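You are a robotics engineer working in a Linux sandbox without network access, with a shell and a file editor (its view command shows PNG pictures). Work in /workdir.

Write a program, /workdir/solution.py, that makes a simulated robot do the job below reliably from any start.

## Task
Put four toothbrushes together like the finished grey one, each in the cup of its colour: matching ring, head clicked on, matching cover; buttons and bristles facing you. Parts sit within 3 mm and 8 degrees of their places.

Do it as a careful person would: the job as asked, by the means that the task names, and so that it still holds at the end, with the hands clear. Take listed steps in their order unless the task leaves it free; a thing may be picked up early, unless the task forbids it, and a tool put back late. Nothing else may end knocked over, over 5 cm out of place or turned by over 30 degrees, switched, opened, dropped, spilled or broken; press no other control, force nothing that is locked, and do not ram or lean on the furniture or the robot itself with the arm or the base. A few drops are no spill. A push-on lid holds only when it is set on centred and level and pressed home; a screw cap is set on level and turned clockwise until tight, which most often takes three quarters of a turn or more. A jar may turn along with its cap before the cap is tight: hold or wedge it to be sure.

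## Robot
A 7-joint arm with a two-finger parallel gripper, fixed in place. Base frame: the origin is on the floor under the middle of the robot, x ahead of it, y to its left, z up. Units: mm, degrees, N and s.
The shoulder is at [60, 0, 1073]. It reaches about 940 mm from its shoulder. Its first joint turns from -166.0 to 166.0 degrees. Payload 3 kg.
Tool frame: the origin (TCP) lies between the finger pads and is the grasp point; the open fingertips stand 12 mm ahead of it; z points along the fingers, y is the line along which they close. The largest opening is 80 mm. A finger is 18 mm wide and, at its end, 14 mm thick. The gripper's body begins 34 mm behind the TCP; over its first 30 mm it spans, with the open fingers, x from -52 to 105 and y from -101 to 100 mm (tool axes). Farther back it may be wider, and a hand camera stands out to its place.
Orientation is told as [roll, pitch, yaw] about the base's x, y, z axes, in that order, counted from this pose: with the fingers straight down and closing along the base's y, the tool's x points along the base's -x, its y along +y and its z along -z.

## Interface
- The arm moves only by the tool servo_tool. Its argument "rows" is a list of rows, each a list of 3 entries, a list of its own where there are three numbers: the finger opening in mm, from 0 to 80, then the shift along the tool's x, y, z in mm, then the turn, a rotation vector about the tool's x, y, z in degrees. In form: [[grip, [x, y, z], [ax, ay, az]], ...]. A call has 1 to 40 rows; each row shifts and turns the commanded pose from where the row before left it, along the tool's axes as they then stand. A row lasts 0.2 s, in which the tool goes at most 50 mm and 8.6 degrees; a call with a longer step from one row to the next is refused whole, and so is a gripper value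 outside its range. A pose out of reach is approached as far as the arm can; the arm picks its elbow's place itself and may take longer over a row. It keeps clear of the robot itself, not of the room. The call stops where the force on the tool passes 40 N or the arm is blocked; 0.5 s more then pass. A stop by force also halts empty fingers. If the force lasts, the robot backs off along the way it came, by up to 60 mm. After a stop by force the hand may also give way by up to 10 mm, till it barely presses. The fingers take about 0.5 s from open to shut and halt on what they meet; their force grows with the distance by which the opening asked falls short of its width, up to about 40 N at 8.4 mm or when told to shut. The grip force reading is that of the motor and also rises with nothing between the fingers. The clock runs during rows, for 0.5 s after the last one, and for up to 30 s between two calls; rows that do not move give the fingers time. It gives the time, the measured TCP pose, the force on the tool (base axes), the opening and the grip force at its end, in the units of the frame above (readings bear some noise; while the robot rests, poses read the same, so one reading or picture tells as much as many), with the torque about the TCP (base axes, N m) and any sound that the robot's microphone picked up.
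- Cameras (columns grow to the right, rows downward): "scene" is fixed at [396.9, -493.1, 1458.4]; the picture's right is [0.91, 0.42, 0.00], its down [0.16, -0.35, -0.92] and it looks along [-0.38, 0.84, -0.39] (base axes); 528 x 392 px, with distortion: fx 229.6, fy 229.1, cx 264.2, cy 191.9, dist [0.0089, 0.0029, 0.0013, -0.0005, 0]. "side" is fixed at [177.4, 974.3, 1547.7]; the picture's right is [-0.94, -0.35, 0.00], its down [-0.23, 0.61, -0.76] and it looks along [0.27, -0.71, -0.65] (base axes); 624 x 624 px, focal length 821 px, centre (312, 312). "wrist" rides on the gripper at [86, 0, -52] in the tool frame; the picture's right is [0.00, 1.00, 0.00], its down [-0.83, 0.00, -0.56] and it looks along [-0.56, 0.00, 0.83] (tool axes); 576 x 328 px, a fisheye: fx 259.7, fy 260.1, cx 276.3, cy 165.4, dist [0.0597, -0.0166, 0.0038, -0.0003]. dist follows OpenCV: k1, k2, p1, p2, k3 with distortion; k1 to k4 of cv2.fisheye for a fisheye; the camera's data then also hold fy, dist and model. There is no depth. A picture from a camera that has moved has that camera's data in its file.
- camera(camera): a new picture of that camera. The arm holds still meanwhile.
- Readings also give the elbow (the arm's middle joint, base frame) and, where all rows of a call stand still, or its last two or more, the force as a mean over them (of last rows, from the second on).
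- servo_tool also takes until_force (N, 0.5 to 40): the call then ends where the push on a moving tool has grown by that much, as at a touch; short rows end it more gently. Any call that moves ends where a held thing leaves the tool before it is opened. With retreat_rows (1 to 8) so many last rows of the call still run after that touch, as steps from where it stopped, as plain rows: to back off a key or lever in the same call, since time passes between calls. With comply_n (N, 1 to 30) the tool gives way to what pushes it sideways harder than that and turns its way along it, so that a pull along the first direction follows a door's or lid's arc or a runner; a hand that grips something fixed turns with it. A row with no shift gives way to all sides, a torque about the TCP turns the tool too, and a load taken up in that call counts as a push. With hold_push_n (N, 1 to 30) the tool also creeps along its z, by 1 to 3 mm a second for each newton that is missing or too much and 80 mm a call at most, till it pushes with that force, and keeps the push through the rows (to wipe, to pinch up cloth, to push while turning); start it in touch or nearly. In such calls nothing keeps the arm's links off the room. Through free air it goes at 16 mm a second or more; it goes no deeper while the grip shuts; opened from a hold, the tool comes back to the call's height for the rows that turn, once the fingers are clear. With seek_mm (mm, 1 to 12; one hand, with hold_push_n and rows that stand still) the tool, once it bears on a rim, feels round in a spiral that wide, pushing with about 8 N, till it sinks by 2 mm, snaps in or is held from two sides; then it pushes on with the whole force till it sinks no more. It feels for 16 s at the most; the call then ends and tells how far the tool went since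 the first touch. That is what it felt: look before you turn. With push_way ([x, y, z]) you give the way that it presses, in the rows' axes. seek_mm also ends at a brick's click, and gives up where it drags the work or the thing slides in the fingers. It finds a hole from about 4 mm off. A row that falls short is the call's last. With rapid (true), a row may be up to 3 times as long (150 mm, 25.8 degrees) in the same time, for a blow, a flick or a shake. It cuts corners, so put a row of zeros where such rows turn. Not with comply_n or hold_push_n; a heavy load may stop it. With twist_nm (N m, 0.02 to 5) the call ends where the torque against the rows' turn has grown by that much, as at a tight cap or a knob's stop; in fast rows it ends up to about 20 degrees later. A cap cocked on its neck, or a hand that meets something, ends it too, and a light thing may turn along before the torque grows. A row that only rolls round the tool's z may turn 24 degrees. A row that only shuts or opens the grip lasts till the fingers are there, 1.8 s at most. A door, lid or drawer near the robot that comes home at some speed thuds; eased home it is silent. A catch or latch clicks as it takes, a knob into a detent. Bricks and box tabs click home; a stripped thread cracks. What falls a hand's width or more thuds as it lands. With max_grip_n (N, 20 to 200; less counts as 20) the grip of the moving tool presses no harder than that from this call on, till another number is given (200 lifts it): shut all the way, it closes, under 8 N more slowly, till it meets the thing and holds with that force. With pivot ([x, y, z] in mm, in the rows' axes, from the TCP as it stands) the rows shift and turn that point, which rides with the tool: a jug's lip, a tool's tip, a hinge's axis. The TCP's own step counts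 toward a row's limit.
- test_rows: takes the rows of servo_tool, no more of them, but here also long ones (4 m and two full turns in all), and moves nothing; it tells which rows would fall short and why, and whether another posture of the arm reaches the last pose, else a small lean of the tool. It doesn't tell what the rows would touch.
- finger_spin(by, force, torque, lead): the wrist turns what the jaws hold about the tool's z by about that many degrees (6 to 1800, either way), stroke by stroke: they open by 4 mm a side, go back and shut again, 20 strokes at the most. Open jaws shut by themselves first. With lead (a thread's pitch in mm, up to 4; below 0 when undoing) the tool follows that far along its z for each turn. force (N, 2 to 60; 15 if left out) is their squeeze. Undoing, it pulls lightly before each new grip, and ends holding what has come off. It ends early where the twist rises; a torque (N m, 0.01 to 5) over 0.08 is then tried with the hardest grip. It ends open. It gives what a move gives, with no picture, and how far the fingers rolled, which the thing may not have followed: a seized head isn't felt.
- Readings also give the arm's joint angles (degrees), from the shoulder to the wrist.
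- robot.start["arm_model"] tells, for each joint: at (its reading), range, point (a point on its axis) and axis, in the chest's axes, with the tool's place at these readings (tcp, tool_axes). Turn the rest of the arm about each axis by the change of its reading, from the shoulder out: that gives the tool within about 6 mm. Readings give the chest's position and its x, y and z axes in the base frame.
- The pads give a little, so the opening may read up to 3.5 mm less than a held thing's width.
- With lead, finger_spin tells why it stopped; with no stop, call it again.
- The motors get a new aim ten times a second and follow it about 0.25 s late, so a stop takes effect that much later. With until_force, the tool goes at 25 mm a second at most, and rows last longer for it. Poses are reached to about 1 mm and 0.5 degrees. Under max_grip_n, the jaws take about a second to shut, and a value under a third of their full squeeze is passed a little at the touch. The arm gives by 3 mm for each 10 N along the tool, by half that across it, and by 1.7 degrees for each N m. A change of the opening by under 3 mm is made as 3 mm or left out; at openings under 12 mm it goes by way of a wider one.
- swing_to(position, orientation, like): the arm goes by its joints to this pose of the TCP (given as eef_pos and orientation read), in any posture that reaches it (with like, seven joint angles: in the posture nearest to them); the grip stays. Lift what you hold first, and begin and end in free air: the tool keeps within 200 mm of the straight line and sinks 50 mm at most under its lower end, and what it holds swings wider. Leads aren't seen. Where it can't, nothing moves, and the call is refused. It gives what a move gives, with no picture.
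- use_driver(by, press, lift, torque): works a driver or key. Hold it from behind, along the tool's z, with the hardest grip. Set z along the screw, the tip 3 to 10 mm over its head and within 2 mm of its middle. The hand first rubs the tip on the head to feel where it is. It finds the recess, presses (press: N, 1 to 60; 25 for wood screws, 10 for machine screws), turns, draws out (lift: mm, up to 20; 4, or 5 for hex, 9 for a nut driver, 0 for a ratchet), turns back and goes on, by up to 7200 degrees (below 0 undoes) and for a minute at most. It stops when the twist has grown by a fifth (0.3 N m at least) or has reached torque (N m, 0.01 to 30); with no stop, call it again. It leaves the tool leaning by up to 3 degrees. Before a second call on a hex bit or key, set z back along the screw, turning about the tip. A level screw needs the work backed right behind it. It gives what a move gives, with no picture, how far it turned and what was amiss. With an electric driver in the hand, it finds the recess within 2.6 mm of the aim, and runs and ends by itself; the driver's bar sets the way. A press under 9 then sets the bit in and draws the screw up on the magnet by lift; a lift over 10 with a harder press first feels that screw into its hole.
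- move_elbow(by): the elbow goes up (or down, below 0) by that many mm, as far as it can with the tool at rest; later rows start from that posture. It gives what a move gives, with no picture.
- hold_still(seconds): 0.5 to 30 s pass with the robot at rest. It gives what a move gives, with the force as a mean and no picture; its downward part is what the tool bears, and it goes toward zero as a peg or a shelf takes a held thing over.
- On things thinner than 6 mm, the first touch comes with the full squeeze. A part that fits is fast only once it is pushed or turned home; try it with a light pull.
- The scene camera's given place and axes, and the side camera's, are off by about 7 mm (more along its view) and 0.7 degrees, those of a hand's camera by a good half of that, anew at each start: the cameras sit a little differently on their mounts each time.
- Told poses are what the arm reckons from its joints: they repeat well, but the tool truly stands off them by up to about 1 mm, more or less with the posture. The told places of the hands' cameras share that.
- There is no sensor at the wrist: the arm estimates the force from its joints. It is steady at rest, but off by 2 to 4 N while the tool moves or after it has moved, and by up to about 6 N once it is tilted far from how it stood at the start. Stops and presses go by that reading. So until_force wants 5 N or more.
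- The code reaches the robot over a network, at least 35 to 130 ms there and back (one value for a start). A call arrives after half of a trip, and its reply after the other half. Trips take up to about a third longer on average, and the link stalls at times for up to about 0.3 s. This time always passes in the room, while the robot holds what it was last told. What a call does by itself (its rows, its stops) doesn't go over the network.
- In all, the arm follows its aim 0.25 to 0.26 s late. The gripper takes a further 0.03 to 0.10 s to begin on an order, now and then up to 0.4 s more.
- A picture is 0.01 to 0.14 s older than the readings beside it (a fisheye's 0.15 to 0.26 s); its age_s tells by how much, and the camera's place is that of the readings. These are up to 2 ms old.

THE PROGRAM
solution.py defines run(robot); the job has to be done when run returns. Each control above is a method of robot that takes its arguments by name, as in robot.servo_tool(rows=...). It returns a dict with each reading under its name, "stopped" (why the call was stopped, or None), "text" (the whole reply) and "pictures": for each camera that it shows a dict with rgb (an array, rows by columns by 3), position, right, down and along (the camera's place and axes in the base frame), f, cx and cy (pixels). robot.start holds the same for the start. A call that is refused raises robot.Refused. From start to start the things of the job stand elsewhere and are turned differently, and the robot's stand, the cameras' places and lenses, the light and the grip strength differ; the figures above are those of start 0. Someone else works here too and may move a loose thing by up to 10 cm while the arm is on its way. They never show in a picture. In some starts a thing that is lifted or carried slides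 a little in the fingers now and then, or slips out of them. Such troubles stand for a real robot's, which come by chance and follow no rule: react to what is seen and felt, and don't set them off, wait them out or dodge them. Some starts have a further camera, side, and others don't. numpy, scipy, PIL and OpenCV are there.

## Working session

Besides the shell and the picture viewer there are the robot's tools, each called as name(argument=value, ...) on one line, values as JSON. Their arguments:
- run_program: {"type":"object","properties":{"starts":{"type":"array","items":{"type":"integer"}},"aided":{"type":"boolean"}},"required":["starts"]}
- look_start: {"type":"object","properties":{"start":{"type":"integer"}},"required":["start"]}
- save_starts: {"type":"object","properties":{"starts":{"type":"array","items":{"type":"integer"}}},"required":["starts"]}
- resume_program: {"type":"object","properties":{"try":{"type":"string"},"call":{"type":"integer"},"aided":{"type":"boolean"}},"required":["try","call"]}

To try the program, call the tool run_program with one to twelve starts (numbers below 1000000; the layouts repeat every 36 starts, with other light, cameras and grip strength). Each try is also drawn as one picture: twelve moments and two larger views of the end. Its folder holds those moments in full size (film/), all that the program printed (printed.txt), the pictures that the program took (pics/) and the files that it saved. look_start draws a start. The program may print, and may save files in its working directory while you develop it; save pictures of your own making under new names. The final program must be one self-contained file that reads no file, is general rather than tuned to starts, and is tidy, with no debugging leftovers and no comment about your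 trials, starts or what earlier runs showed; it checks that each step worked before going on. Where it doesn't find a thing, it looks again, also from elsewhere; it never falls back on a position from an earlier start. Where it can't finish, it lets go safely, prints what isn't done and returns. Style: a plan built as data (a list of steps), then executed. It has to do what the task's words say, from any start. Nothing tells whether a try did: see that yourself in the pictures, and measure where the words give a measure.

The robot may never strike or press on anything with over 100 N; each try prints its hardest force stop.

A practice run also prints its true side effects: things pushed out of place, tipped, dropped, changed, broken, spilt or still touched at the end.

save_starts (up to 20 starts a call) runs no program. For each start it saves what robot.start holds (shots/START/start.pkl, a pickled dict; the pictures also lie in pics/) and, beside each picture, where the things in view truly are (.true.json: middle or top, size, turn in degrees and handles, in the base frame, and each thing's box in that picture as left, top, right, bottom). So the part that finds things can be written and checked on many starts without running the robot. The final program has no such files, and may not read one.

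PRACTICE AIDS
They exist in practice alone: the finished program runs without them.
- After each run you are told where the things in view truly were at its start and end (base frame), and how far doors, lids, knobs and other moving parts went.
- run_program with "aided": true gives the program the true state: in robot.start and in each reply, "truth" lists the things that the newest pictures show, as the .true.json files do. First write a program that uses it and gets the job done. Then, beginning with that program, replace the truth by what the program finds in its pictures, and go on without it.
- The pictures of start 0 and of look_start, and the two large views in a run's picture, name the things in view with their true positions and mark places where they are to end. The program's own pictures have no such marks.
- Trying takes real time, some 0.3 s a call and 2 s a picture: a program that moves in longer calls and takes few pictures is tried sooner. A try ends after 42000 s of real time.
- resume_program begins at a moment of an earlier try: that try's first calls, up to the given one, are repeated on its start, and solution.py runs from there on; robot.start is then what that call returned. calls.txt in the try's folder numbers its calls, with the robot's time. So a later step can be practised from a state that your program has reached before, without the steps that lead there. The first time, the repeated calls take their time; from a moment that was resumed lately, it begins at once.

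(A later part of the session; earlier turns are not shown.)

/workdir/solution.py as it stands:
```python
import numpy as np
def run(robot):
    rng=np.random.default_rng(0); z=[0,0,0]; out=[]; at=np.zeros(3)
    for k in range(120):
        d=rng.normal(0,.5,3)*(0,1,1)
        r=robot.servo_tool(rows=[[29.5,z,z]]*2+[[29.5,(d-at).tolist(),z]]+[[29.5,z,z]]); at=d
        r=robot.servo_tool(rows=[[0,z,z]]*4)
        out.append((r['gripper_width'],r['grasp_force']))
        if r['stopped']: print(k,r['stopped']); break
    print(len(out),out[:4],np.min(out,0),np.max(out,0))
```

```bash
cd /workdir && cat src/e_scene.py
```

```text
# ---------------------------------------------------------------- the scene

FOUND = .45  # the share of its outline by which a part counts as seen
BOARD_THICKNESS = 8
CUP_PITCH = 50


def is_seen(part):
    return part.match > FOUND * (.5 if part.colour == "white" else 1)


def row_frame(parts):
    """A frame in the middle of a row of parts, with y square to it and away from the robot."""
    feet = np.array([part.foot for part in parts])
    middle = np.append(feet[:, :2].mean(0), np.median(feet[:, 2]))
    across = np.cross(Z, np.linalg.svd(feet - middle)[2][0])
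    return shift(middle) @ turn((bearing(across * np.sign(across @ (middle - SHOULDER))) - 90) * Z)


def find_handles(views, spot):
    """One standing handle of each colour, all at one level."""
    points = spot + lattice(*[np.arange(-450, 451, 6)] * 2, np.arange(-200, 201, 8))
    handles = [part for colour, share in zip(COLOURS, votes(views, points, COLOURS) ** 2)
               for part in recognise("handle", colour, peaks(share, points, (0, 12), 135)[:6], STANDING, views)[:1]
               if part.match > .35]
    return handles if len(handles) == 4 and np.ptp([handle.foot[2] for handle in handles]) < 25 else None


def find_cups(views, spot):
    """One cup of each colour, known by its rim and by standing in a row with the others."""
    points = spot + lattice(*[np.arange(-400, 401, 3)] * 2, np.arange(18, 55, 4))
    rims = [peaks(share, points, (13, 19), 4)[:6] for share in votes(views, points, COLOURS) ** 2]
    for row in itertools.product(*rims):
        cups = [Part("cup", colour, shift(rim - 24 * Z)) for colour, rim in zip(COLOURS, row)]
        along, across, _ = apply(inv(row_frame(cups)), np.array(row)).T
        pitches = np.diff(np.sort(along)) / CUP_PITCH
        if np.ptp(across) < 8 and pitches.sum() < 4.2 and abs(pitches - np.rint(pitches).clip(1)).max() < .15:
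            return cups
    return None


def agreement(views, points):
    """How well the fine detail of the views agrees at each point of a lattice: high on a surface."""
    total, energy, count = np.zeros((3,) + points.shape[:-1], np.float32)
    for view in views:
        level = np.log(view.rgb.mean(2, dtype=np.float32) + 10)
        detail = np.tanh((cv2.GaussianBlur(level, (0, 0), 1.2) - cv2.GaussianBlur(level, (0, 0), 3)) / .04)
        pixels = view.project(points)
        shown = view.shows(pixels)
        seen = shown * sample(detail, pixels)
        total += seen
        energy += seen ** 2
        count += shown
    shared, whole = (ndimage.uniform_filter(a, (7, 7, 1))
                     for a in (total ** 2 - energy, (energy + .05 * count) * (count - 1)))
    return shared / (whole + 4)


class Scene:
    """What the pictures have shown: the parts, and all that the hand has to keep clear of."""

    SPAN = 500  # the height map reaches this far from the middle of the work

    def __init__(self, arm):
        self.arm = arm
        self.camera = Camera(arm.robot.start["pictures"]["wrist"], arm.pose)
        self.stacks = {}  # for each colour: the cup, then what is fitted on it
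        self.loose = []
        self.frame = None  # in the middle of the work, on the board's top, y away from the robot
        self.half_width = self.corner = self.heights = self.board = None
        self.fixtures = []

    # -- looking

    def look(self):
        picture = self.arm.robot.camera(camera="wrist")["pictures"]["wrist"]
        return View(picture, self.arm.opening, self.camera)

    def look_from(self, position, yaw):
        """A picture from high up, from as near to the position as the arm easily gets."""
        self.arm.move(within_reach(tool_pose(position, yaw)))
        return self.look()

    def survey(self):
        """Pictures of the whole work area from the front, from above and from behind."""
        rows = ((-230, 0, (-1, -.33, .33, 1)), (-80, 35, (1, .33, -.33, -1)),
                (40, 85, (-1.2, -.4, .4, 1)), (130, 160, (.5, -.4)))
        views = []
        for depth, angle, stations in rows:
            for station in stations:
                yaw = bearing(self.frame[:3, 1]) + (angle if angle > 90 else angle * np.sign(station))
                lens = apply(self.frame, np.array([station * self.half_width, depth, 290]))
                views.append(self.look_from(lens + 87 * heading(yaw), yaw))
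        return views

    def find_work(self):
        """Look around for four colours side by side, then make out the handles and cups there."""
        position, yaw, _ = tool_terms(self.arm.pose)
        lookout = np.append(position[:2], max(position[2], SHOULDER[2] + 120))
        self.arm.move(tool_pose(lookout, yaw))
        views = []
        for turns in ((-45, 45), (0, -90), (90, 150)):
            glances = [self.look_from(lookout, bearing(lookout - SHOULDER) + angle) for angle in turns]
            self.camera.learn_cast(glances)
            mixed = np.min([[cv2.GaussianBlur(view.tint(colour) * view.clear, (0, 0), 14)
                             for view in glances] for colour in COLOURS], axis=0)
            k, row, column = np.unravel_index(mixed.argmax(), mixed.shape)
            ray = glances[k].ray(np.array([column, row]))
            spot = glances[k].pose[:3, 3] + ray * 330 / max(-ray[2], .4)
            over, outward = np.append(spot[:2], lookout[2]), bearing(spot - SHOULDER)
            views += glances + [self.look_from(over - 150 * heading(outward + angle), outward + angle / 2)
                                for angle in (55, 0, -55)]
            self.camera.learn_cast(views[-3:])
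            self.camera.learn_place(views)
            handles = find_handles(views, spot)
            cups = handles and find_cups(views, np.append(spot[:2], handles[0].foot[2]))
            if cups:
                return handles, cups
        raise Setback("no handles and cups are to be seen")

    # -- the first survey

    def explore(self):
        handles, cups = self.find_work()
        self.set_frame(handles, cups)
        views = self.survey()
        self.camera.learn_cast(views)
        self.camera.learn_place(views)
        fit(handles, views, LEVEL, (9, 7, 5, 3, 2, 2), calibrate=True)
        fit(cups, views, LEVEL, (9, 7, 5, 3, 2))
        self.set_frame(handles, cups)
        self.stacks = {cup.colour: [cup] for cup in cups}
        self.loose = list(handles)
        self.find_board(views)
        self.find_missing(views)
        fit([part for part in self.loose if part.kind != "head"], views, LEVEL, (3, 2, 2), calibrate=True)
        fit(cups, views, LEVEL, (3, 2, 2))
        self.set_frame(handles, cups)
        for part in self.loose:
            if part.shape.marks:
                self.square_up(part, views)
                self.fixtures.append(apply(part.pose, lathe((18 if part.kind == "handle" else 3, 15))))
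        self.find_rack(cups, views)
        self.find_clutter(row_frame(handles), views)

    def set_frame(self, handles, cups):
        row = row_frame(handles)
        feet = apply(inv(row), np.array([part.foot for part in handles + cups]))
        self.frame = row @ shift((feet.min(0) + feet.max(0)) * (.5, .5, 0))
        self.half_width = np.ptp(feet[:, 0]) / 2

    def area(self, cell, heights, rim=150):
        width = self.half_width + rim
        return apply(self.frame, lattice(np.arange(-width, width, cell), np.arange(-250, 250, cell), heights))

    def square_up(self, part, views):
        """Find which way a standing part faces; nearly square to the row counts as square."""
        face(part, views)
        if part.upright and norm(rotvec_of(inv(self.frame) @ part.pose)) < (10 if part.kind == "handle" else 25):
            part.pose = moved_to(self.frame, part.foot)

    def find_board(self, views):
        points = self.area(2, (0,))[:, :, 0]
        labels, _ = ndimage.label(ndimage.binary_opening(votes(views, points, ["wood"])[0] > .4, iterations=3))
        wood = points[labels == np.bincount(labels[labels > 0]).argmax()]
        corners = cv2.boxPoints(cv2.minAreaRect(wood[:, :2].astype(np.float32)))
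        self.board = np.column_stack([corners, np.full(4, self.frame[2, 3])])
        self.fixtures.append(self.board)

    def on_board(self, point):
        """How far a point is inside the board's edge."""
        return cv2.pointPolygonTest(self.board[:, :2].astype(np.float32), point[:2].tolist(), True)

    def find_rack(self, cups, views):
        """Line the cups up, and add the rack and the finished brush, which fills its darkest free place."""
        rack = row_frame(cups)
        along = np.array([apply(inv(rack), cup.foot)[0] for cup in cups])
        places = np.rint((along - along[0]) / CUP_PITCH) * CUP_PITCH
        places -= places.mean()
        for cup, place in zip(cups, places):
            cup.pose = rack @ shift(place * X)

        def brightness(place):
            axis = apply(rack, box((place,), (0,), range(20, 135, 5)))
            return np.median([sample(view.rgb, view.project(axis)) for view in nearest_views(views, axis[10], 8)])

        spare = [place + side * CUP_PITCH for place in places for side in (-1, 1)]
        model = min((place for place in spare if abs(places - place).min() > 1), key=brightness)
        ends = min(model, *places) - 30, max(model, *places) + 30
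        self.fixtures.append(apply(rack, box(ends, (-40, 40), (0,))))
        pose = rack @ shift(model * X)
        for kind, shape in SHAPES.items():
            pose = pose @ shift(shape.seat)
            self.fixtures += Part(kind, "grey", pose).bodies
        nearest_first = sorted(zip(abs(places - model), COLOURS))
        self.stacks = {colour: self.stacks[colour] for _, colour in nearest_first}

    def find_clutter(self, row, views):
        """Whatever stands on the worktop behind the row of handles goes into the height map."""
        self.corner = self.frame[:3, 3] - self.SPAN
        self.heights = np.full((2 * self.SPAN,) * 2, self.frame[2, 3] - BOARD_THICKNESS, np.float32)
        known = self.terrain()
        points = self.area(2.5, np.arange(-14, 240, 6), rim=170)
        points = points[:, apply(inv(row), points[0, :, 0])[:, 1] > 50]
        share = agreement(views, points)
        surface = (share > .38) & (share == ndimage.maximum_filter(share, (3, 3, 9)))
        for point in points[surface & (points[..., 2] > self.frame[2, 3] + 12)]:
            if known.gaps(point[None])[-1] > 12:
                cell = np.rint(point - self.corner).astype(int)[1::-1]
                np.maximum(self.heights, cv2.circle(np.zeros_like(self.heights), cell, 9, point[2] + 6, -1), out=self.heights)

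    # -- keeping track of the parts

    @property
    def parts(self):
        return self.loose + [part for stack in self.stacks.values() for part in stack]

    def terrain(self, parts=None, without=()):
        parts = self.parts if parts is None else parts
        bodies = [body for part in parts if part not in without for body in part.bodies]
        return Terrain(self.corner, self.heights, self.fixtures + bodies)

    def is_taken(self, place):
        """Whether a known part is at a place."""
        return any(norm(place - part.foot - part.axis * np.clip((place - part.foot) @ part.axis, 0, part.shape.size[2]))
                   < part.shape.size[0] / 2 + 2 for part in self.parts)

    def find_missing(self, views):
        """Search the views for each part whose place is not known."""
        points = self.area(3, np.arange(-12, 45, 3))
        shares = dict(zip(COLOURS + ("white",), votes(views, points, COLOURS + ("white",))))
        wanted = [(kind, colour) for kind in ("cover", "ring") for colour in COLOURS] + [("head", "white")] * 4
        for part in self.parts:
            if (part.kind, part.colour) in wanted:
                wanted.remove((part.kind, part.colour))
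        for kind, colour in wanted:
            if kind == "head":
                places = [np.append(place[:2], self.frame[2, 3] + 42)
                          for place in peaks(shares[colour], points, (0, 6), 24) if self.on_board(place) > 12]
            else:
                places = peaks(shares[colour], points, (0, 9), min(SHAPES[kind].size))
            places = [place for place in places if not self.is_taken(place)][:4]
            found = [part for part in recognise(kind, colour, places, RESTING.get(kind, [moved_to(self.frame, 0 * X)]), views)
                     if is_seen(part) and not self.is_taken(part.centre)]
            for part in found[:1]:
                settle(part, nearest_views(views, part.centre, 10))
                self.loose.append(part)

    def review(self):
        """Survey again: follow what has shifted, and search for what is no longer in its place."""
        views = self.survey()
        for part in self.loose:
            settle(part, nearest_views(views, part.centre, 10))
        print("   lost", [str(part) for part in self.loose if not is_seen(part)])
        self.loose = [part for part in self.loose if is_seen(part)]
        self.find_missing(views)

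    def stack_of(self, part):
        return next((stack for stack in self.stacks.values() if part in stack), [part])

    @staticmethod
    def track(stack, view):
        """Follow a brush's handle in a close view; gives the shift."""
        seen = replace(stack[1])
        fit([seen], [view], (.3, .3, .01, .01, .01, .01))
        offset = seen.foot - stack[1].foot
        print("   track", round(seen.match, 2), offset.round(1))
        if seen.match < FOUND / 2 or norm(offset) > 3:
            return 0 * offset
        for part in stack[1:]:
            part.pose = shift(offset) @ part.pose
        return offset

    def resting_poses(self, part):
        """Poses for a part on the emptiest spots of the board: upright, or else lying."""
        others = np.vstack([body for other in self.parts for body in other.bodies])
        spots = [spot for spot in self.area(12, (0,)).reshape(-1, 3) if self.on_board(spot) > 20]
        spots.sort(key=lambda spot: -(norm((others - spot)[:, :2], axis=1) - (others[:, 2] - spot[2]) / 4).min())
        attitudes = STANDING if part.axis[2] > .5 else STANDING + [turn(90 * side) for side in (X, -X, Y, -Y)]
        poses = []
        for spot, attitude, spin in itertools.product(spots[:5:4], attitudes, range(0, 360, 30)):
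            placed = replace(part, pose=turn(spin * Z) @ attitude)
            under = np.append(placed.centre[:2], min(body[:, 2].min() for body in placed.bodies))
            poses.append(shift(spot - under) @ placed.pose)
        return poses
```

```bash
cd /workdir && cat src/f_work.py
```

```text
# ---------------------------------------------------------------- the skills

HOVER = 50  # the hand pauses this far above a grasp or a seat
TOUCH = 6
EMPTY = 1.5  # shut fingers read less than this


class Worker:
    """Carries out the steps of a plan."""

    def __init__(self, robot):
        self.arm = Arm(robot)
        self.scene = Scene(self.arm)
        self.held = self.hold = None  # the part in the fingers, and the tool's pose in its frame

    # -- getting about

    def load(self):
        """The fingers and what they hold, as points in the tool frame; the part may slide down."""
        points = [fingers(max(self.arm.grip, self.arm.opening))]
        for body in replace(self.held, pose=inv(self.hold)).bodies if self.held else []:
            points += [body, body + 10 * Z]
        return np.vstack(points)

    def travel(self, goal):
        self.arm.move(*self.scene.terrain().route(self.arm.pose, goal, self.load(), -self.scene.frame[:3, 1]))

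    def in_sight(self, part, tool, terrain):
        lens = (tool @ self.scene.camera.mount)[:3, 3]
        return terrain.gaps(np.linspace(part.centre, lens, 60)[8:])[3] > 0

    def look_at(self, part, yaws, offset=HOVER * Z):
        """A close picture of a part, from whichever of the yaws gives the best view."""
        terrain, around = self.scene.terrain(), self.scene.terrain(without=self.scene.stack_of(part))
        options = []
        for yaw in yaws:
            tool = tool_pose(part.centre + offset, yaw)
            for _ in range(3):
                tool = within_reach(tool)
                tool[2, 3] = max(tool[2, 3], terrain.safe_height(tool, self.load()))
            options.append((norm(tool[:3, 3] - part.centre) + 300 * (not self.in_sight(part, tool, around))
                            + 3 * abs(wrap(tool_terms(tool)[1] - yaw)), tool))
        self.travel(min(options, key=lambda option: option[0])[1])
        return self.scene.look()

    # -- picking up

    def choose(self, part, goals, terrain):
        for move in moves(part, goals, terrain)[:20]:
            stops = [shift(height * Z) @ pose @ move.hold for pose in (part.pose, move.goal)
                     for height in (HOVER, 0, HOVER)]
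            if self.arm.can_reach(*stops):
                return move
        raise Setback("there is no room to grasp it")

    def fetch(self, part, goals, stack=()):
        """Look at a part closely and lift it in a grasp that suits one of the goals; gives that goal."""
        terrain = self.scene.terrain(without=[part, *stack])
        move = self.choose(part, goals, terrain)
        self.arm.grip = move.width + 2 * GAP
        if part.upright:
            sides = [tool_terms(part.pose @ move.hold)[1] + np.array([70, -70, 110, -110])]
        else:
            sides = [bearing(part.axis) + angle + np.array([0, 25, -25]) for angle in (0, 180)]
        views = [self.look_at(part, yaws) for yaws in sides]
        for _ in range(3):
            grasp = part.pose @ move.hold
            self.travel(shift(HOVER * Z) @ grasp)
            views.append(self.scene.look())
            settle(part, views)
            clear = [view for view in views if self.in_sight(part, view.tool, terrain)] or views
            if rate(part, clear[-1:]) < FOUND / 2:
                raise Setback("it is not where it was")
            change = inv(grasp) @ part.pose @ move.hold
            if norm(change[:3, 3]) < 4 and norm(rotvec_of(change)) < 8:
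                break
            move = self.choose(part, goals, terrain)
        else:
            raise Setback("its pose stays unclear")
        self.arm.grip = move.width + 2 * GAP
        print("   grasp", round(move.cost), round(move.hold[2, 3]), [(round(t[1]), round(norm(t[2]))) for t in (tool_terms(part.pose @ move.hold), tool_terms(move.goal @ move.hold))])
        self.pinch(part.pose @ move.hold, move.width)
        # Closing has centred the part between the pads and squared it to them.
        slip = (inv(part.pose @ move.hold) @ self.arm.pose)[:3, 3] * (1, 0, 1)
        self.held, self.hold = part, move.hold @ shift(slip)
        self.scene.loose.remove(part)
        self.arm.rise(HOVER)
        self.check_hold(self.scene.look())
        return move.goal

    def pinch(self, grasp, width):
        for height in (25, 0, 0):
            short = self.arm.lower(shift(height * Z) @ grasp, TOUCH) + height
            if short < 3:
                break
        else:
            raise Setback("something is in the way of the fingers")
        self.arm.set_grip(0)
        if not -4 < self.arm.opening - width < 3:
            raise Setback(f"the fingers closed to {self.arm.opening:.0f} mm")

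    def check_hold(self, view):
        """See how the part sits in the fingers now; it may have slid down or swung."""
        if self.arm.opening < EMPTY:
            raise Setback("it slipped out of the fingers")
        if self.held.kind == "handle":
            return
        expected = view.tool @ inv(self.hold)
        axes = turn(tilt_between(view.tool[:3, 2], -Z)) @ view.tool
        trials = [replace(self.held, pose=shift(-slide * Z) @ expected) for slide in np.arange(0, min(self.held.shape.size[2], 30), 5)]
        for trial in trials:
            fit([trial], [view], (.1, .1, 2, .05, 1, .05), (8, 5, 3, 2, 2), axes, held=True)
        seen = max(trials, key=lambda trial: trial.match)
        print("   hold", round(seen.match, 2), (inv(view.tool) @ seen.pose)[:3, 3].round(1) - inv(self.hold)[:3, 3].round(1), rotvec_of(inv(view.tool) @ seen.pose @ self.hold).round(1))
        if seen.match > FOUND / 2 and norm(seen.foot - expected[:3, 3]) > 1.2:
            self.hold = inv(seen.pose) @ view.tool

    # -- putting down

    def release(self):
        self.held = None
        self.arm.set_grip(min(self.arm.opening + 2 * GAP, 80))
        self.arm.rise(HOVER)

    def slide_on(self, seat):
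        """Lower the held part onto its seat; where it lands on the rim, feel around for the way in."""
        entry, home = self.held.shape.entry, seat @ self.hold
        around = [radius * heading(angle) for radius in (2, 4) for angle in range(0, 360, 120 // radius)]
        self.arm.lower(shift((entry + 6) * Z) @ home, TOUCH)
        for offset in [0 * X] + around:
            for enough in (3, entry - 7):
                short = self.arm.lower(shift(offset - 8 * Z) @ home, TOUCH + 2) - 8
                print("   short", round(short, 1), offset.round(1), (self.arm.pose - home)[:2, 3].round(1), self.arm.reading["ft_force"])
                if short < enough:
                    return
            self.arm.move(shift(offset + (short + 4) * Z) @ home, step=4)
        raise Setback("it does not go on")

    def click(self):
        for force in (20, 28, 34):
            self.arm.lower(shift(-28 * Z) @ self.arm.pose, force)
            print("   push", force, self.arm.pose[2, 3], self.arm.sounds)
            if "snap" in self.arm.sounds or "click" in self.arm.sounds:
                return
        raise Setback("it does not click")

    def confirm(self, part):
        """See that a part sits where it was put."""
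        seen = replace(part)
        freedom = (.2, .2, 20, .02, .02, 30) if part.kind in RESTING else (.5, .5, .5, .02, .02, .02)
        fit([seen], [self.scene.look()], freedom, (8, 6, 4, 3, 2, 2))
        error = inv(part.pose) @ seen.pose
        print("   seen", round(seen.match, 2), error[:3, 3].round(1), rotvec_of(error).round(1))

    # -- the steps

    def fit_on(self, part, colour):
        stack = self.scene.stacks[colour]
        seat = self.fetch(part, seats(part, stack[-1]), stack)
        self.travel(shift(HOVER * Z) @ seat @ self.hold)
        view = self.scene.look()
        self.check_hold(view)
        if part.kind in ("ring", "head"):
            seat = shift(self.scene.track(stack, view)) @ seat
        self.arm.sounds = ""
        self.slide_on(seat)
        if part.kind == "head":
            self.click()
        part.pose = part.seat_on(stack[-1])
        stack.append(part)
        self.release()
        self.confirm(part)

    def square(self, colour):
        """Look at a handle from the front and turn it in its cup until its button faces the robot."""
        cup, handle, *_ = stack = self.scene.stacks[colour]
        back = cup.pose[:3, 1]
        for _ in range(3):
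            view = self.look_at(handle, [bearing(back)], 95 * Z - 60 * back)
            self.scene.track(stack, view)
            spin = spin_error(handle, view)
            print("   spin", round(spin, 1))
            if abs(spin) < 4.5:
                return
            terrain = self.scene.terrain(without=stack)
            move = self.choose(replace(handle, pose=handle.pose @ turn(spin * Z)), [handle.pose], terrain)
            self.arm.grip = move.width + 2 * GAP
            grasp = handle.pose @ turn(spin * Z) @ move.hold
            self.travel(shift(HOVER * Z) @ grasp)
            self.pinch(grasp, move.width)
            self.arm.move(handle.pose @ move.hold)
            self.release()

    def set_aside(self, part):
        self.put_down(self.fetch(part, self.scene.resting_poses(part)))

    def put_down(self, spot):
        self.travel(shift(HOVER * Z) @ spot @ self.hold)
        self.check_hold(self.scene.look())
        self.arm.lower(shift(-8 * Z) @ spot @ self.hold, TOUCH)
        self.held.pose = spot
        self.scene.loose.append(self.held)
        self.release()

    def put_back(self):
        if self.held and self.arm.opening > EMPTY:
            self.put_down(self.held.pose)

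    def withdraw(self):
        """Set down whatever is still held, open the fingers and go up over everything."""
        if self.held and self.arm.opening > EMPTY:
            self.arm.lower(shift(-self.arm.height_over(self.scene.frame) * Z) @ self.arm.pose, TOUCH)
        self.held = None
        if self.arm.grip == 0:
            self.arm.set_grip(self.arm.opening + 2 * GAP)
        position, yaw, _ = tool_terms(self.arm.pose)
        self.travel(within_reach(tool_pose(np.append(position[:2], self.scene.frame[2, 3] + 290), yaw)))
        self.arm.grip = 80.0

    def explore(self):
        self.scene.explore()

    def review(self):
        self.scene.review()


# ---------------------------------------------------------------- the plan

Step = namedtuple("Step", "action arguments", defaults=((),))
EASY = 18  # a move that costs more is worth avoiding
ATTEMPTS = 4  # at each step


def make_plan(scene, failures):
    """The steps that are left: layer by layer, with parts set aside before they get hard to reach."""
    loose, stacks = list(scene.loose), {colour: list(stack) for colour, stack in scene.stacks.items()}
    steps, worlds, extra = [], [], []
    for (layer, kind), (colour, stack) in itertools.product(enumerate(KINDS), stacks.items()):
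        choice = [part for part in loose if part.kind == kind and part.colour in (colour, "white")]
        if len(stack) != layer or not choice:
            continue
        part = min(choice, key=lambda part: norm(part.foot - stack[0].foot))
        if failures[str(part)] >= ATTEMPTS:
            continue
        worlds.append(loose + sum(stacks.values(), []))
        direct = np.inf
        if part.upright:
            direct = least_cost(moves(part, seats(part, stack[-1]), scene.terrain(worlds[-1], [part, *stack])))
        if direct > EASY and kind in RESTING:
            sooner = [least_cost(picks(part, scene.terrain(world, [part]))) for world in worlds]
            print(part, round(direct, 1), np.round(sooner))
            if min(sooner) + EASY < direct:
                extra.append((np.argmin(sooner - .01 * np.arange(len(sooner))), Step(Worker.set_aside, (part,))))
        if kind == "head":
            steps.append(Step(Worker.square, (colour,)))
        steps.append(Step(Worker.fit_on, (part, colour)))
        print(round(direct, 0), end=" ")
        loose.remove(part)
        stack.append(replace(part, pose=part.seat_on(stack[-1])))
    for place, step in sorted(extra, key=lambda item: -item[0]):
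        steps.insert(place, step)
    print()
    return steps


def execute(plan, worker, failures):
    """Carry out steps until one goes wrong; tells whether all went well."""
    for action, arguments in plan:
        print(action.__name__, *arguments, worker.arm.robot.n)
        try:
            action(worker, *arguments)
        except (Setback, worker.arm.robot.Refused) as trouble:
            print("SETBACK", worker.arm.robot.n, action.__name__.replace("_", " "), *arguments[:1], "-", trouble)
            failures.update(map(str, arguments[:1]))
            return False
    return True


def run(robot):
    worker, failures = Worker(robot), Counter()
    if not execute([Step(Worker.explore)], worker, failures):
        print("Not done: the parts were not found.")
        return
    while plan := make_plan(worker.scene, failures):
        if not execute(plan, worker, failures):
            execute([Step(Worker.put_back)], worker, failures)
            execute([Step(Worker.withdraw), Step(Worker.review)], worker, failures)
    execute([Step(Worker.withdraw)], worker, failures)
    for colour, stack in worker.scene.stacks.items():
        if KINDS[len(stack):]:
            print(f"Not done: the {colour} brush lacks its {', '.join(KINDS[len(stack):])}.")
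```

```bash
cd /workdir && cat devsolution.py rec.py dv.py lg.py tl.py pv.py ed.py; ls runs
```

```text
import sys; sys.path.insert(0,'/workdir')
import sol,rec,traceback,numpy
def run(robot):
    sys.stdout=open('log.txt','w',buffering=1); numpy.set_printoptions(suppress=True,linewidth=200,legacy='1.25')
    try: sol.run(rec.Recorder(robot))
    except Exception: print(traceback.format_exc())
"""dev only: record a try's replies, or play them back offline"""
import pickle,cv2,numpy as np,copy
def pack(r):
    r=dict(r); r['pictures']={k:dict(v,rgb=cv2.imencode('.png',np.ascontiguousarray(v['rgb']))[1]) for k,v in r.get('pictures',{}).items() if k=='wrist'}; return r
def unpack(r):
    for v in r['pictures'].values(): v['rgb']=cv2.imdecode(v['rgb'],1)
    return r
class Recorder:
    def __init__(s,robot):
        s.robot=robot; s.start=robot.start; s.Refused=robot.Refused; s.f=open('rec.pkl','wb'); s.n=0; s.put('start',{},robot.start)
    def put(s,name,kw,r): pickle.dump((name,kw,pack(r)),s.f); s.f.flush()
    def __getattr__(s,name):
        def call(**kw):
            r=getattr(s.robot,name)(**kw); s.n+=1; s.put(name,kw,r); s.last=r; return r
        return call
def read(run):
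    out=[]
    with open(run+'/rec.pkl','rb') as f:
        try:
            while True: n,kw,r=pickle.load(f); out.append((n,kw,unpack(r)))
        except EOFError: return out
class End(BaseException): pass
class Player:
    class Refused(Exception): pass
    def __init__(s,run,stop=None): s.calls=read(run)[:stop]; s.start=s.calls[0][2]; s.n=0
    def __getattr__(s,name):
        if name.startswith('__'): raise AttributeError(name)
        def call(**kw):
            s.n+=1
            if s.n>=len(s.calls) or s.calls[s.n][0]!=name: raise End(f'call {s.n} {name}')
            s.last=s.calls[s.n][2]; return s.last
        return call
"""dev helpers on recordings"""
import build,sys,time,pickle,glob,rec
from sol import *
import sol
np.set_printoptions(suppress=True,linewidth=200,precision=2,legacy='1.25')
L=pickle.load(open('/workdir/layouts.pkl','rb'))
def cmp(p,s,truth=None):
    c=p.foot+p.axis*(165.5/2 if p.kind=='handle' else p.shape.size[2]/2)
    if p.kind=='head': c=c-p.pose[:3,1]*2.5
    T=[t for t in (truth or L[s%36]) if p.kind in t['name']]
    if not T: return c
    t=min(T,key=lambda t:norm(t['centre']-c)); return '%s tilt %.0f/%d yaw %.0f/%d'%((c-t['centre']).round(1),np.degrees(np.arccos(min(1,p.axis[2]))),t['tilt'],bearing(p.pose[:3,0]),t['yaw'])
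def overlay(v,p,size=50,k=6,held=False,reach=2):
    c=v.project(p.centre); o=c-size/2
    im=cv2.warpAffine(v.rgb,np.array([[k,0,-o[0]*k],[0,k,-o[1]*k]],float),(int(size*k),int(size*k)),flags=cv2.INTER_CUBIC)
    for piece in p.shape.pieces:
        P,q,n=v.outline(apply(p.pose,piece)); e,ok=v.edges(q,n,p.colour,reach); w=held|((P-p.foot)@p.axis>p.shape.hidden)
        for a,b,f,ww in zip(q,q+e[:,None]*n,ok,w):
            cv2.circle(im,((a-o)*k).astype(int),1,(255,255,255) if ww else (0,0,0),-1)
            if f and ww: cv2.circle(im,((b-o)*k).astype(int),1,(255,0,0),-1)
    return im
def save(rows,f='/workdir/v/s.png'):
    from PIL import Image
    rows=[np.hstack(r) if isinstance(r,list) else r for r in rows]; w=max(r.shape[1] for r in rows)
    Image.fromarray(np.vstack([np.pad(r,((0,0),(0,w-r.shape[1]),(0,0))) for r in rows])).save(f)
def scene(run,stop=None):
    sc=Scene(Arm(rec.Player(run,stop))); sc.seen=[]; look=sc.look
    def lk(): v=look(); v.n=sc.arm.robot.n; sc.seen.append(v); return v
    sc.look=lk; return sc
def hmap(t,k=1):
    H=t.layers[...,0]-t.layers.min(); im=cv2.applyColorMap(np.clip(16*H**.5,0,255).astype(np.uint8),cv2.COLORMAP_TURBO)[...,::-1]
    im=cv2.warpAffine(np.ascontiguousarray(im.transpose(1,0,2)[::-1]),cv2.getRotationMatrix2D((500,500),45,1),(1000,1000))[240:760,110:890]
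    return cv2.resize(im,None,fx=k,fy=k)
def explored(run,fresh=False):
    """(scene after explore, {call: View}, calls)"""
    import os; f=run+'/sc.pkl'
    if fresh or not os.path.exists(f):
        sc=scene(run); sc.explore(); del sc.look,sc.seen; sc.arm=None; pickle.dump(sc,open(f,'wb'))
    sc=pickle.load(open(f,'rb')); C=rec.read(run); V={}; w=80
    for i,(n,kw,r) in enumerate(C):
        w=r.get('gripper_width',w)
        if n=='camera': V[i]=View(r['pictures']['wrist'],w,sc.camera); V[i].truth=r.get('truth')
    return sc,V,C
def get(sc,name): return [p for p in sc.parts if str(p)==name][0]
"""compact log: lg.py [-s] RUN...  (-s: only steps with setbacks)"""
import sys,re
for r in [a for a in sys.argv[1:] if a[0]!='-']:
    s=open(r+'/log.txt').read()
    s=s.replace('[0. 0. 0.] ','').replace('\n   ',' | ').replace('fit_on ','').replace('; the commanded pose is now the measured one','').replace(' (the readings are from after the stop)','')
    s=re.sub(r' \[[-\d.]+, [-\d.]+, ([-\d.]+)\]',r'',s); s=re.sub(r'(?<![\d])-?0\.(?=[ \]])','0',s); s=re.sub(r'(?<![\d])0\.(?=\d)','.',s); s=re.sub(' +',' ',s).replace('[ ','[').replace(' ]',']').replace(' [0 0 0]','')
    s=re.sub(r'\nSETBACK (\d+) [a-z ]+ -',r' !!\1',s); s=re.sub(r'\n(put_back|withdraw) \d+(?=\n)','',s); s=re.sub(r'\nreview \d+ \| lost \[\]','',s); s=re.sub(r'\n[\d\.inf ]*(?=\n)','',s)
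    print('==',r)
    for l in s.split('\n'):
        if '-s' not in sys.argv or '!!' in l or 'Not' in l or 'Error' in l or 'lost' in l: print(l if len(l)<330 else l[:200]+' ... '+l[-110:])
"""timeline of a recording: tl.py RUN [from [to]] ; -c only changes of truth"""
import sys,rec,numpy as np
np.set_printoptions(suppress=True,linewidth=200,precision=1,legacy='1.25')
a=[x for x in sys.argv[1:] if x[0]!='-']; C=rec.read(a[0]); lo=int(a[1]) if len(a)>1 else 0; hi=int(a[2]) if len(a)>2 else 9999
known=[]
for i,(n,kw,r) in enumerate(C):
    show=lo<=i<=hi
    if show and '-c' not in sys.argv:
        if 'eef_pos' in r: print(i,n[:5],len(kw.get('rows',[])),kw.get('until_force',''),'t',r['t'],r['eef_pos'],r['orientation'],'F',r['ft_force'],'w',r['gripper_width'],r['grasp_force'],r.get('stopped') or '',r.get('heard') or '')
        else: print(i,n, r.get('would fall short',''))
    elif show and (r.get('heard') or r.get('stopped') and 'until_force' not in kw): print(i,r.get('heard'),r.get('stopped'))
    for t in r.get('truth',[]) if n in('camera','start') else []:
        if not any(k in t['name'] for k in('handle','ring','cover','head')): continue
        c=np.array(t.get('centre',t.get('middle')))
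        if not any(k==t['name'] and np.linalg.norm(c-p)<1.8 and abs(y-t['yaw'])<2.5 for k,p,y in known):
            known.append((t['name'],c,t['yaw']))
            if show and i>38: print('     ',i,t['name'],c,{k:v for k,v in t.items() if k in('yaw','tilt')})
"""pv.py RUN n n n ... : wrist pictures of those calls"""
import sys,rec,numpy as np,cv2
from PIL import Image
C=rec.read(sys.argv[1]); ims=[]
for n in sys.argv[2:]:
    im=C[int(n)][2]['pictures']['wrist']['rgb'].copy(); cv2.putText(im,n,(5,20),0,.6,(255,255,0),2); ims.append(im)
k=2 if len(ims) in(2,4) else min(3,len(ims))
while len(ims)%k: ims.append(ims[0]*0)
Image.fromarray(np.vstack([np.hstack(ims[i:i+k]) for i in range(0,len(ims),k)])).save('v/s.png')
def sub(f,*pairs):
    f='/workdir/src/'+f; s=open(f).read()
    for a,b in zip(pairs[::2],pairs[1::2]):
        if isinstance(a,tuple):
            i=s.index(a[0]); j=s.index(a[1],i+1) if a[1] else len(s); s=s[:i]+b+s[j:]
        else:
            assert s.count(a)==1,(s.count(a),a); s=s.replace(a,b)
    open(f,'w').write(s)
003_start11
004_start3
005_start3
006_start3
007_start3
008_start11
008_start2
008_start34
008_start8
009_start3
010_start13
010_start19
010_start23
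011_start3
012_start3
013_start3
014_start5
014_start6
014_start7
014_start9
015_start11
015_start2
015_start7
015_start9
016_start9
017_start9
018_start9
```

View /workdir/start0/pics/000_side.png

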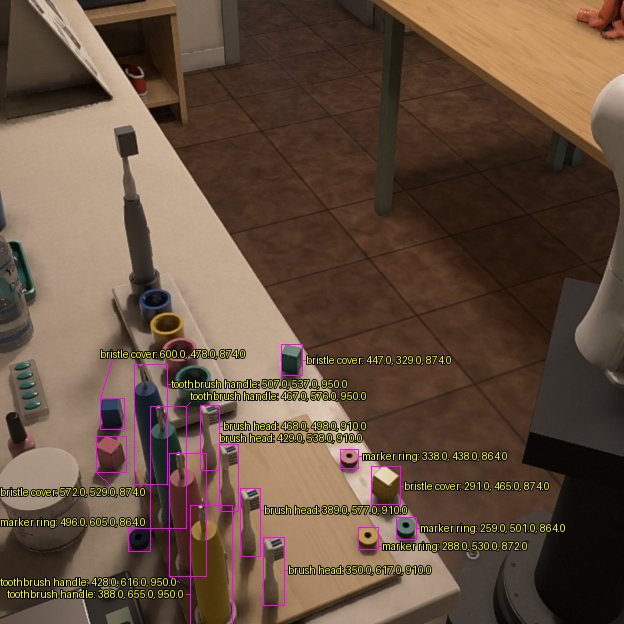

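```bash
cd /workdir && cp devsolution.py solution.py && python lg.py -s runs/015_start9 runs/015_start7 runs/015_start11 runs/015_start2 | cut -c1-260; python tl.py runs/015_start9 112 130
```

```text
== runs/015_start9
teal ring teal 174 !!178 the arm fell short (stopped in row 28: the force on the tool passed its limit at 51 N)
review 179 | lost ['yellow cover']
teal ring teal 207 | grasp 31 16 [(132, 20), (-5, 20)] !!215 something is in the way of the fingers
teal ring teal 244 !!248 the arm fell short (stopped in row 29: the force on the tool passed its limit at 52 N)
teal ring teal 277 !!281 the arm fell short (stopped in row 28: the force on the tool passed its limit at 52 N)
yellow cover yellow 409 !!409 there is no room to grasp it
yellow cover yellow 455 !!455 there is no room to grasp it
set_aside yellow cover 484 | grasp 12 16 [(60, 0), (90, 0)] !!495 the arm fell short (stopped in row 5: the held thing left the tool)
pink cover pink 577 | grasp 10 23 [(20, 0), (45, 0)] !!585 the fingers closed to 26 mm
pink cover pink 615 | grasp 10 16 [(78, 10), (-45, 10)] | hold .62 [.4 0 2.3] [0 .1 0] | hold .59 [-.1 -.1 -.3] | short 22.4 [.9 -.2] | short 22.2 [.1 .6] | short 20.7 [2. 0 0] [2.3 .1] | short 20.7 [ ...  0] [1.7 -3.6] | short 20.8 [3.5 -2. 0] [3.3 -1.4] | sh
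pink cover pink 719 | grasp 12 16 [(78, 20), (-45, 20)] | hold .34 [-.4 -.1 -1.2] | hold .28 [-.1 -.1 -.1] | short 24.3 [-.3 .9] | short 24.2 [.1 -.6] | short 24.5 [2. 0 0] [2.5 .4] | short 24.3 [2. 0 ...  0] [1.9 -3.5] | short 24.1 [3.5 -2. 0] [3.4 -2.4] | sh
pink cover pink 823 | grasp 9 16 [(81, 2), (-45, 10)] | hold .32 [0 -.1 -.5] | hold .32 [-.1 -.1 -.6] | short 24.2 [0 .5] | short 24.3 [.2 -.2] | short 24.5 [2. 0 0] [2.3 .1] | short 24.5 [2. 0 0] [2. ...  0] [1.8 -3.3] | short 26.6 [3.5 -2. 0] [3.3 -1.6] | sh
Not done: the pink brush lacks its cover.
Not done: the teal brush lacks its ring, head, cover.
== runs/015_start7
yellow handle yellow 78 | grasp 25 116 [(-12, 40), (-15, 40)] !!86 the fingers closed to 22 mm
yellow handle yellow 116 | grasp 25 116 [(-12, 40), (-15, 40)] !!124 the fingers closed to 22 mm
yellow handle yellow 154 | grasp 25 116 [(-12, 40), (-15, 40)] !!162 the fingers closed to 22 mm
yellow handle yellow 192 | grasp 25 116 [(-12, 40), (-15, 40)] !!200 the fingers closed to 22 mm
teal handle teal 247 | grasp 26 116 [(168, 40), (165, 40)] !!255 the fingers closed to 22 mm
teal handle teal 285 | grasp 26 116 [(168, 40), (165, 40)] !!293 the fingers closed to 22 mm
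teal handle teal 323 | grasp 26 116 [(168, 40), (165, 40)] !!331 the fingers closed to 22 mm
teal handle teal 361 | grasp 26 116 [(168, 40), (165, 40)] !!369 the fingers closed to 22 mm
pink ring pink 416 | grasp 10 14 [(180, 0), (60, 0)] !!425 something is in the way of the fingers
pink ring pink 454 | grasp 10 14 [(180, 0), (60, 0)] !!462 something is in the way of the fingers
pink ring pink 491 | grasp 10 14 [(180, 0), (60, 0)] !!499 something is in the way of the fingers
pink ring pink 528 | grasp 10 14 [(180, 0), (60, 0)] !!536 something is in the way of the fingers
blue cover blue 586 !!591 it is not where it was
review 592 | lost ['blue cover']
Not done: the yellow brush lacks its handle, ring, head, cover.
Not done: the pink brush lacks its ring, head, cover.
Not done: the teal brush lacks its handle, ring, head, cover.
== runs/015_start11
set_aside blue cover 73 !!78 it is not where it was
review 79 | lost ['blue cover']
set_aside pink ring 212 !!212 there is no room to grasp it
review 213 | lost ['yellow cover']
set_aside blue cover 312 | grasp 12 16 [(82, 10), (60, 10)] | hold .99 [.1 .1 -1.5] [0 -.6 0] !!323 the arm fell short (stopped in row 19: the held thing left the tool)
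white head yellow 355 !!357 the arm fell short (stopped in row 18: the force on the tool passed its limit at 40 N)
blue cover blue 503 !!503 there is no room to grasp it
review 504 | lost ['yellow cover']
blue cover blue 549 !!549 there is no room to grasp it
set_aside yellow cover 578 !!578 there is no room to grasp it
set_aside yellow cover 607 !!607 there is no room to grasp it
set_aside yellow cover 636 !!636 there is no room to grasp it
set_aside yellow cover 665 !!665 there is no room to grasp it
teal cover teal 711 !!711 there is no room to grasp it
teal cover teal 740 !!740 there is no room to grasp it
teal cover teal 769 !!769 there is no room to grasp it
teal cover teal 798 !!798 there is no room to grasp it
Not done: the blue brush lacks its cover.
Not done: the yellow brush lacks its cover.
Not done: the teal brush lacks its cover.
== runs/015_start2
white head blue 177 !!177 there is no room to grasp it
white head blue 208 !!208 there is no room to grasp it
white head blue 239 !!239 there is no room to grasp it
white head blue 270 !!270 there is no room to grasp it
Not done: the blue brush lacks its head, cover.
Not done: the yellow brush lacks its head, cover.
Not done: the pink brush lacks its head, cover.
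Not done: the teal brush lacks its head, cover.
112 servo 9 6 t 237.5 [431.8, 541.1, 984.3] [0.1, 39.9, 120.3] F [1.6, -2.0, 0.1] w 38.6 0.1  
113 servo 4  t 239.1 [431.8, 541.1, 984.4] [0.2, 39.9, 120.3] F [1.7, -1.8, 0.6] w 23.8 33.7  
114 servo 8  t 241.2 [432.2, 541.0, 1034.4] [0.1, 39.9, 120.3] F [-0.4, -1.4, -2.3] w 23.8 34.4  
115 camera 
      115 toothbrush handle [ 431.  541. 1000.] {'yaw': -45.0, 'tilt': 1}
116 servo 13  t 244.8 [492.6, 386.1, 1041.7] [-0.3, 40.1, 120.1] F [0.9, -1.0, -2.0] w 23.8 34.3  
117 camera 
      117 toothbrush handle [ 492.  386. 1008.] {'yaw': -45.0, 'tilt': 1}
118 servo 7 6 t 246.8 [492.2, 385.4, 1024.2] [-0.3, 40.1, 120.1] F [0.4, -2.7, -3.1] w 23.8 34.5  
119 servo 13 8 t 249.7 [491.6, 385.9, 992.5] [0.4, 40.2, 120.1] F [0.9, -1.3, 0.3] w 23.8 34.2 stopped in row 12: the force on the tool changed by as much as was asked; the commanded pose now lies on the row's line, as far along as the tool got 
120 servo 4  t 251.3 [491.7, 385.9, 992.5] [0.4, 40.2, 120.1] F [1.4, -1.2, -0.3] w 35.8 0.0  
121 servo 8  t 253.4 [491.8, 385.6, 1042.4] [0.4, 40.2, 120.1] F [-0.2, -1.3, -2.8] w 35.8 0.1  
122 camera 
      122 toothbrush handle [491. 385. 958.] {'yaw': -45.0, 'tilt': 0}
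123 test_rows 
124 servo 18  t 262.1 [240.3, 445.6, 914.3] [0.0, -0.2, 119.9] F [0.2, -0.6, -0.4] w 30.8 0.1  
125 camera 
      125 bristle cover [262. 525. 877.] {'yaw': -133.0, 'tilt': 90}
126 servo 15  t 266.0 [238.5, 446.4, 925.5] [-0.2, 19.9, 50.4] F [-0.6, -1.0, -1.7] w 30.8 0.1  
127 camera 
128 servo 9 6 t 268.5 [239.8, 446.9, 900.4] [0.4, 19.8, 50.1] F [-1.1, -0.7, -1.1] w 30.8 0.2  
129 servo 9 6 t 270.9 [240.2, 445.7, 875.6] [-0.1, 20.3, 49.9] F [0.7, -1.5, 0.6] w 30.8 0.1  
130 servo 4  t 272.4 [239.6, 446.2, 875.8] [-0.1, 20.3, 49.9] F [0.9, 0.4, 0.4] w 17.4 33.8  
```

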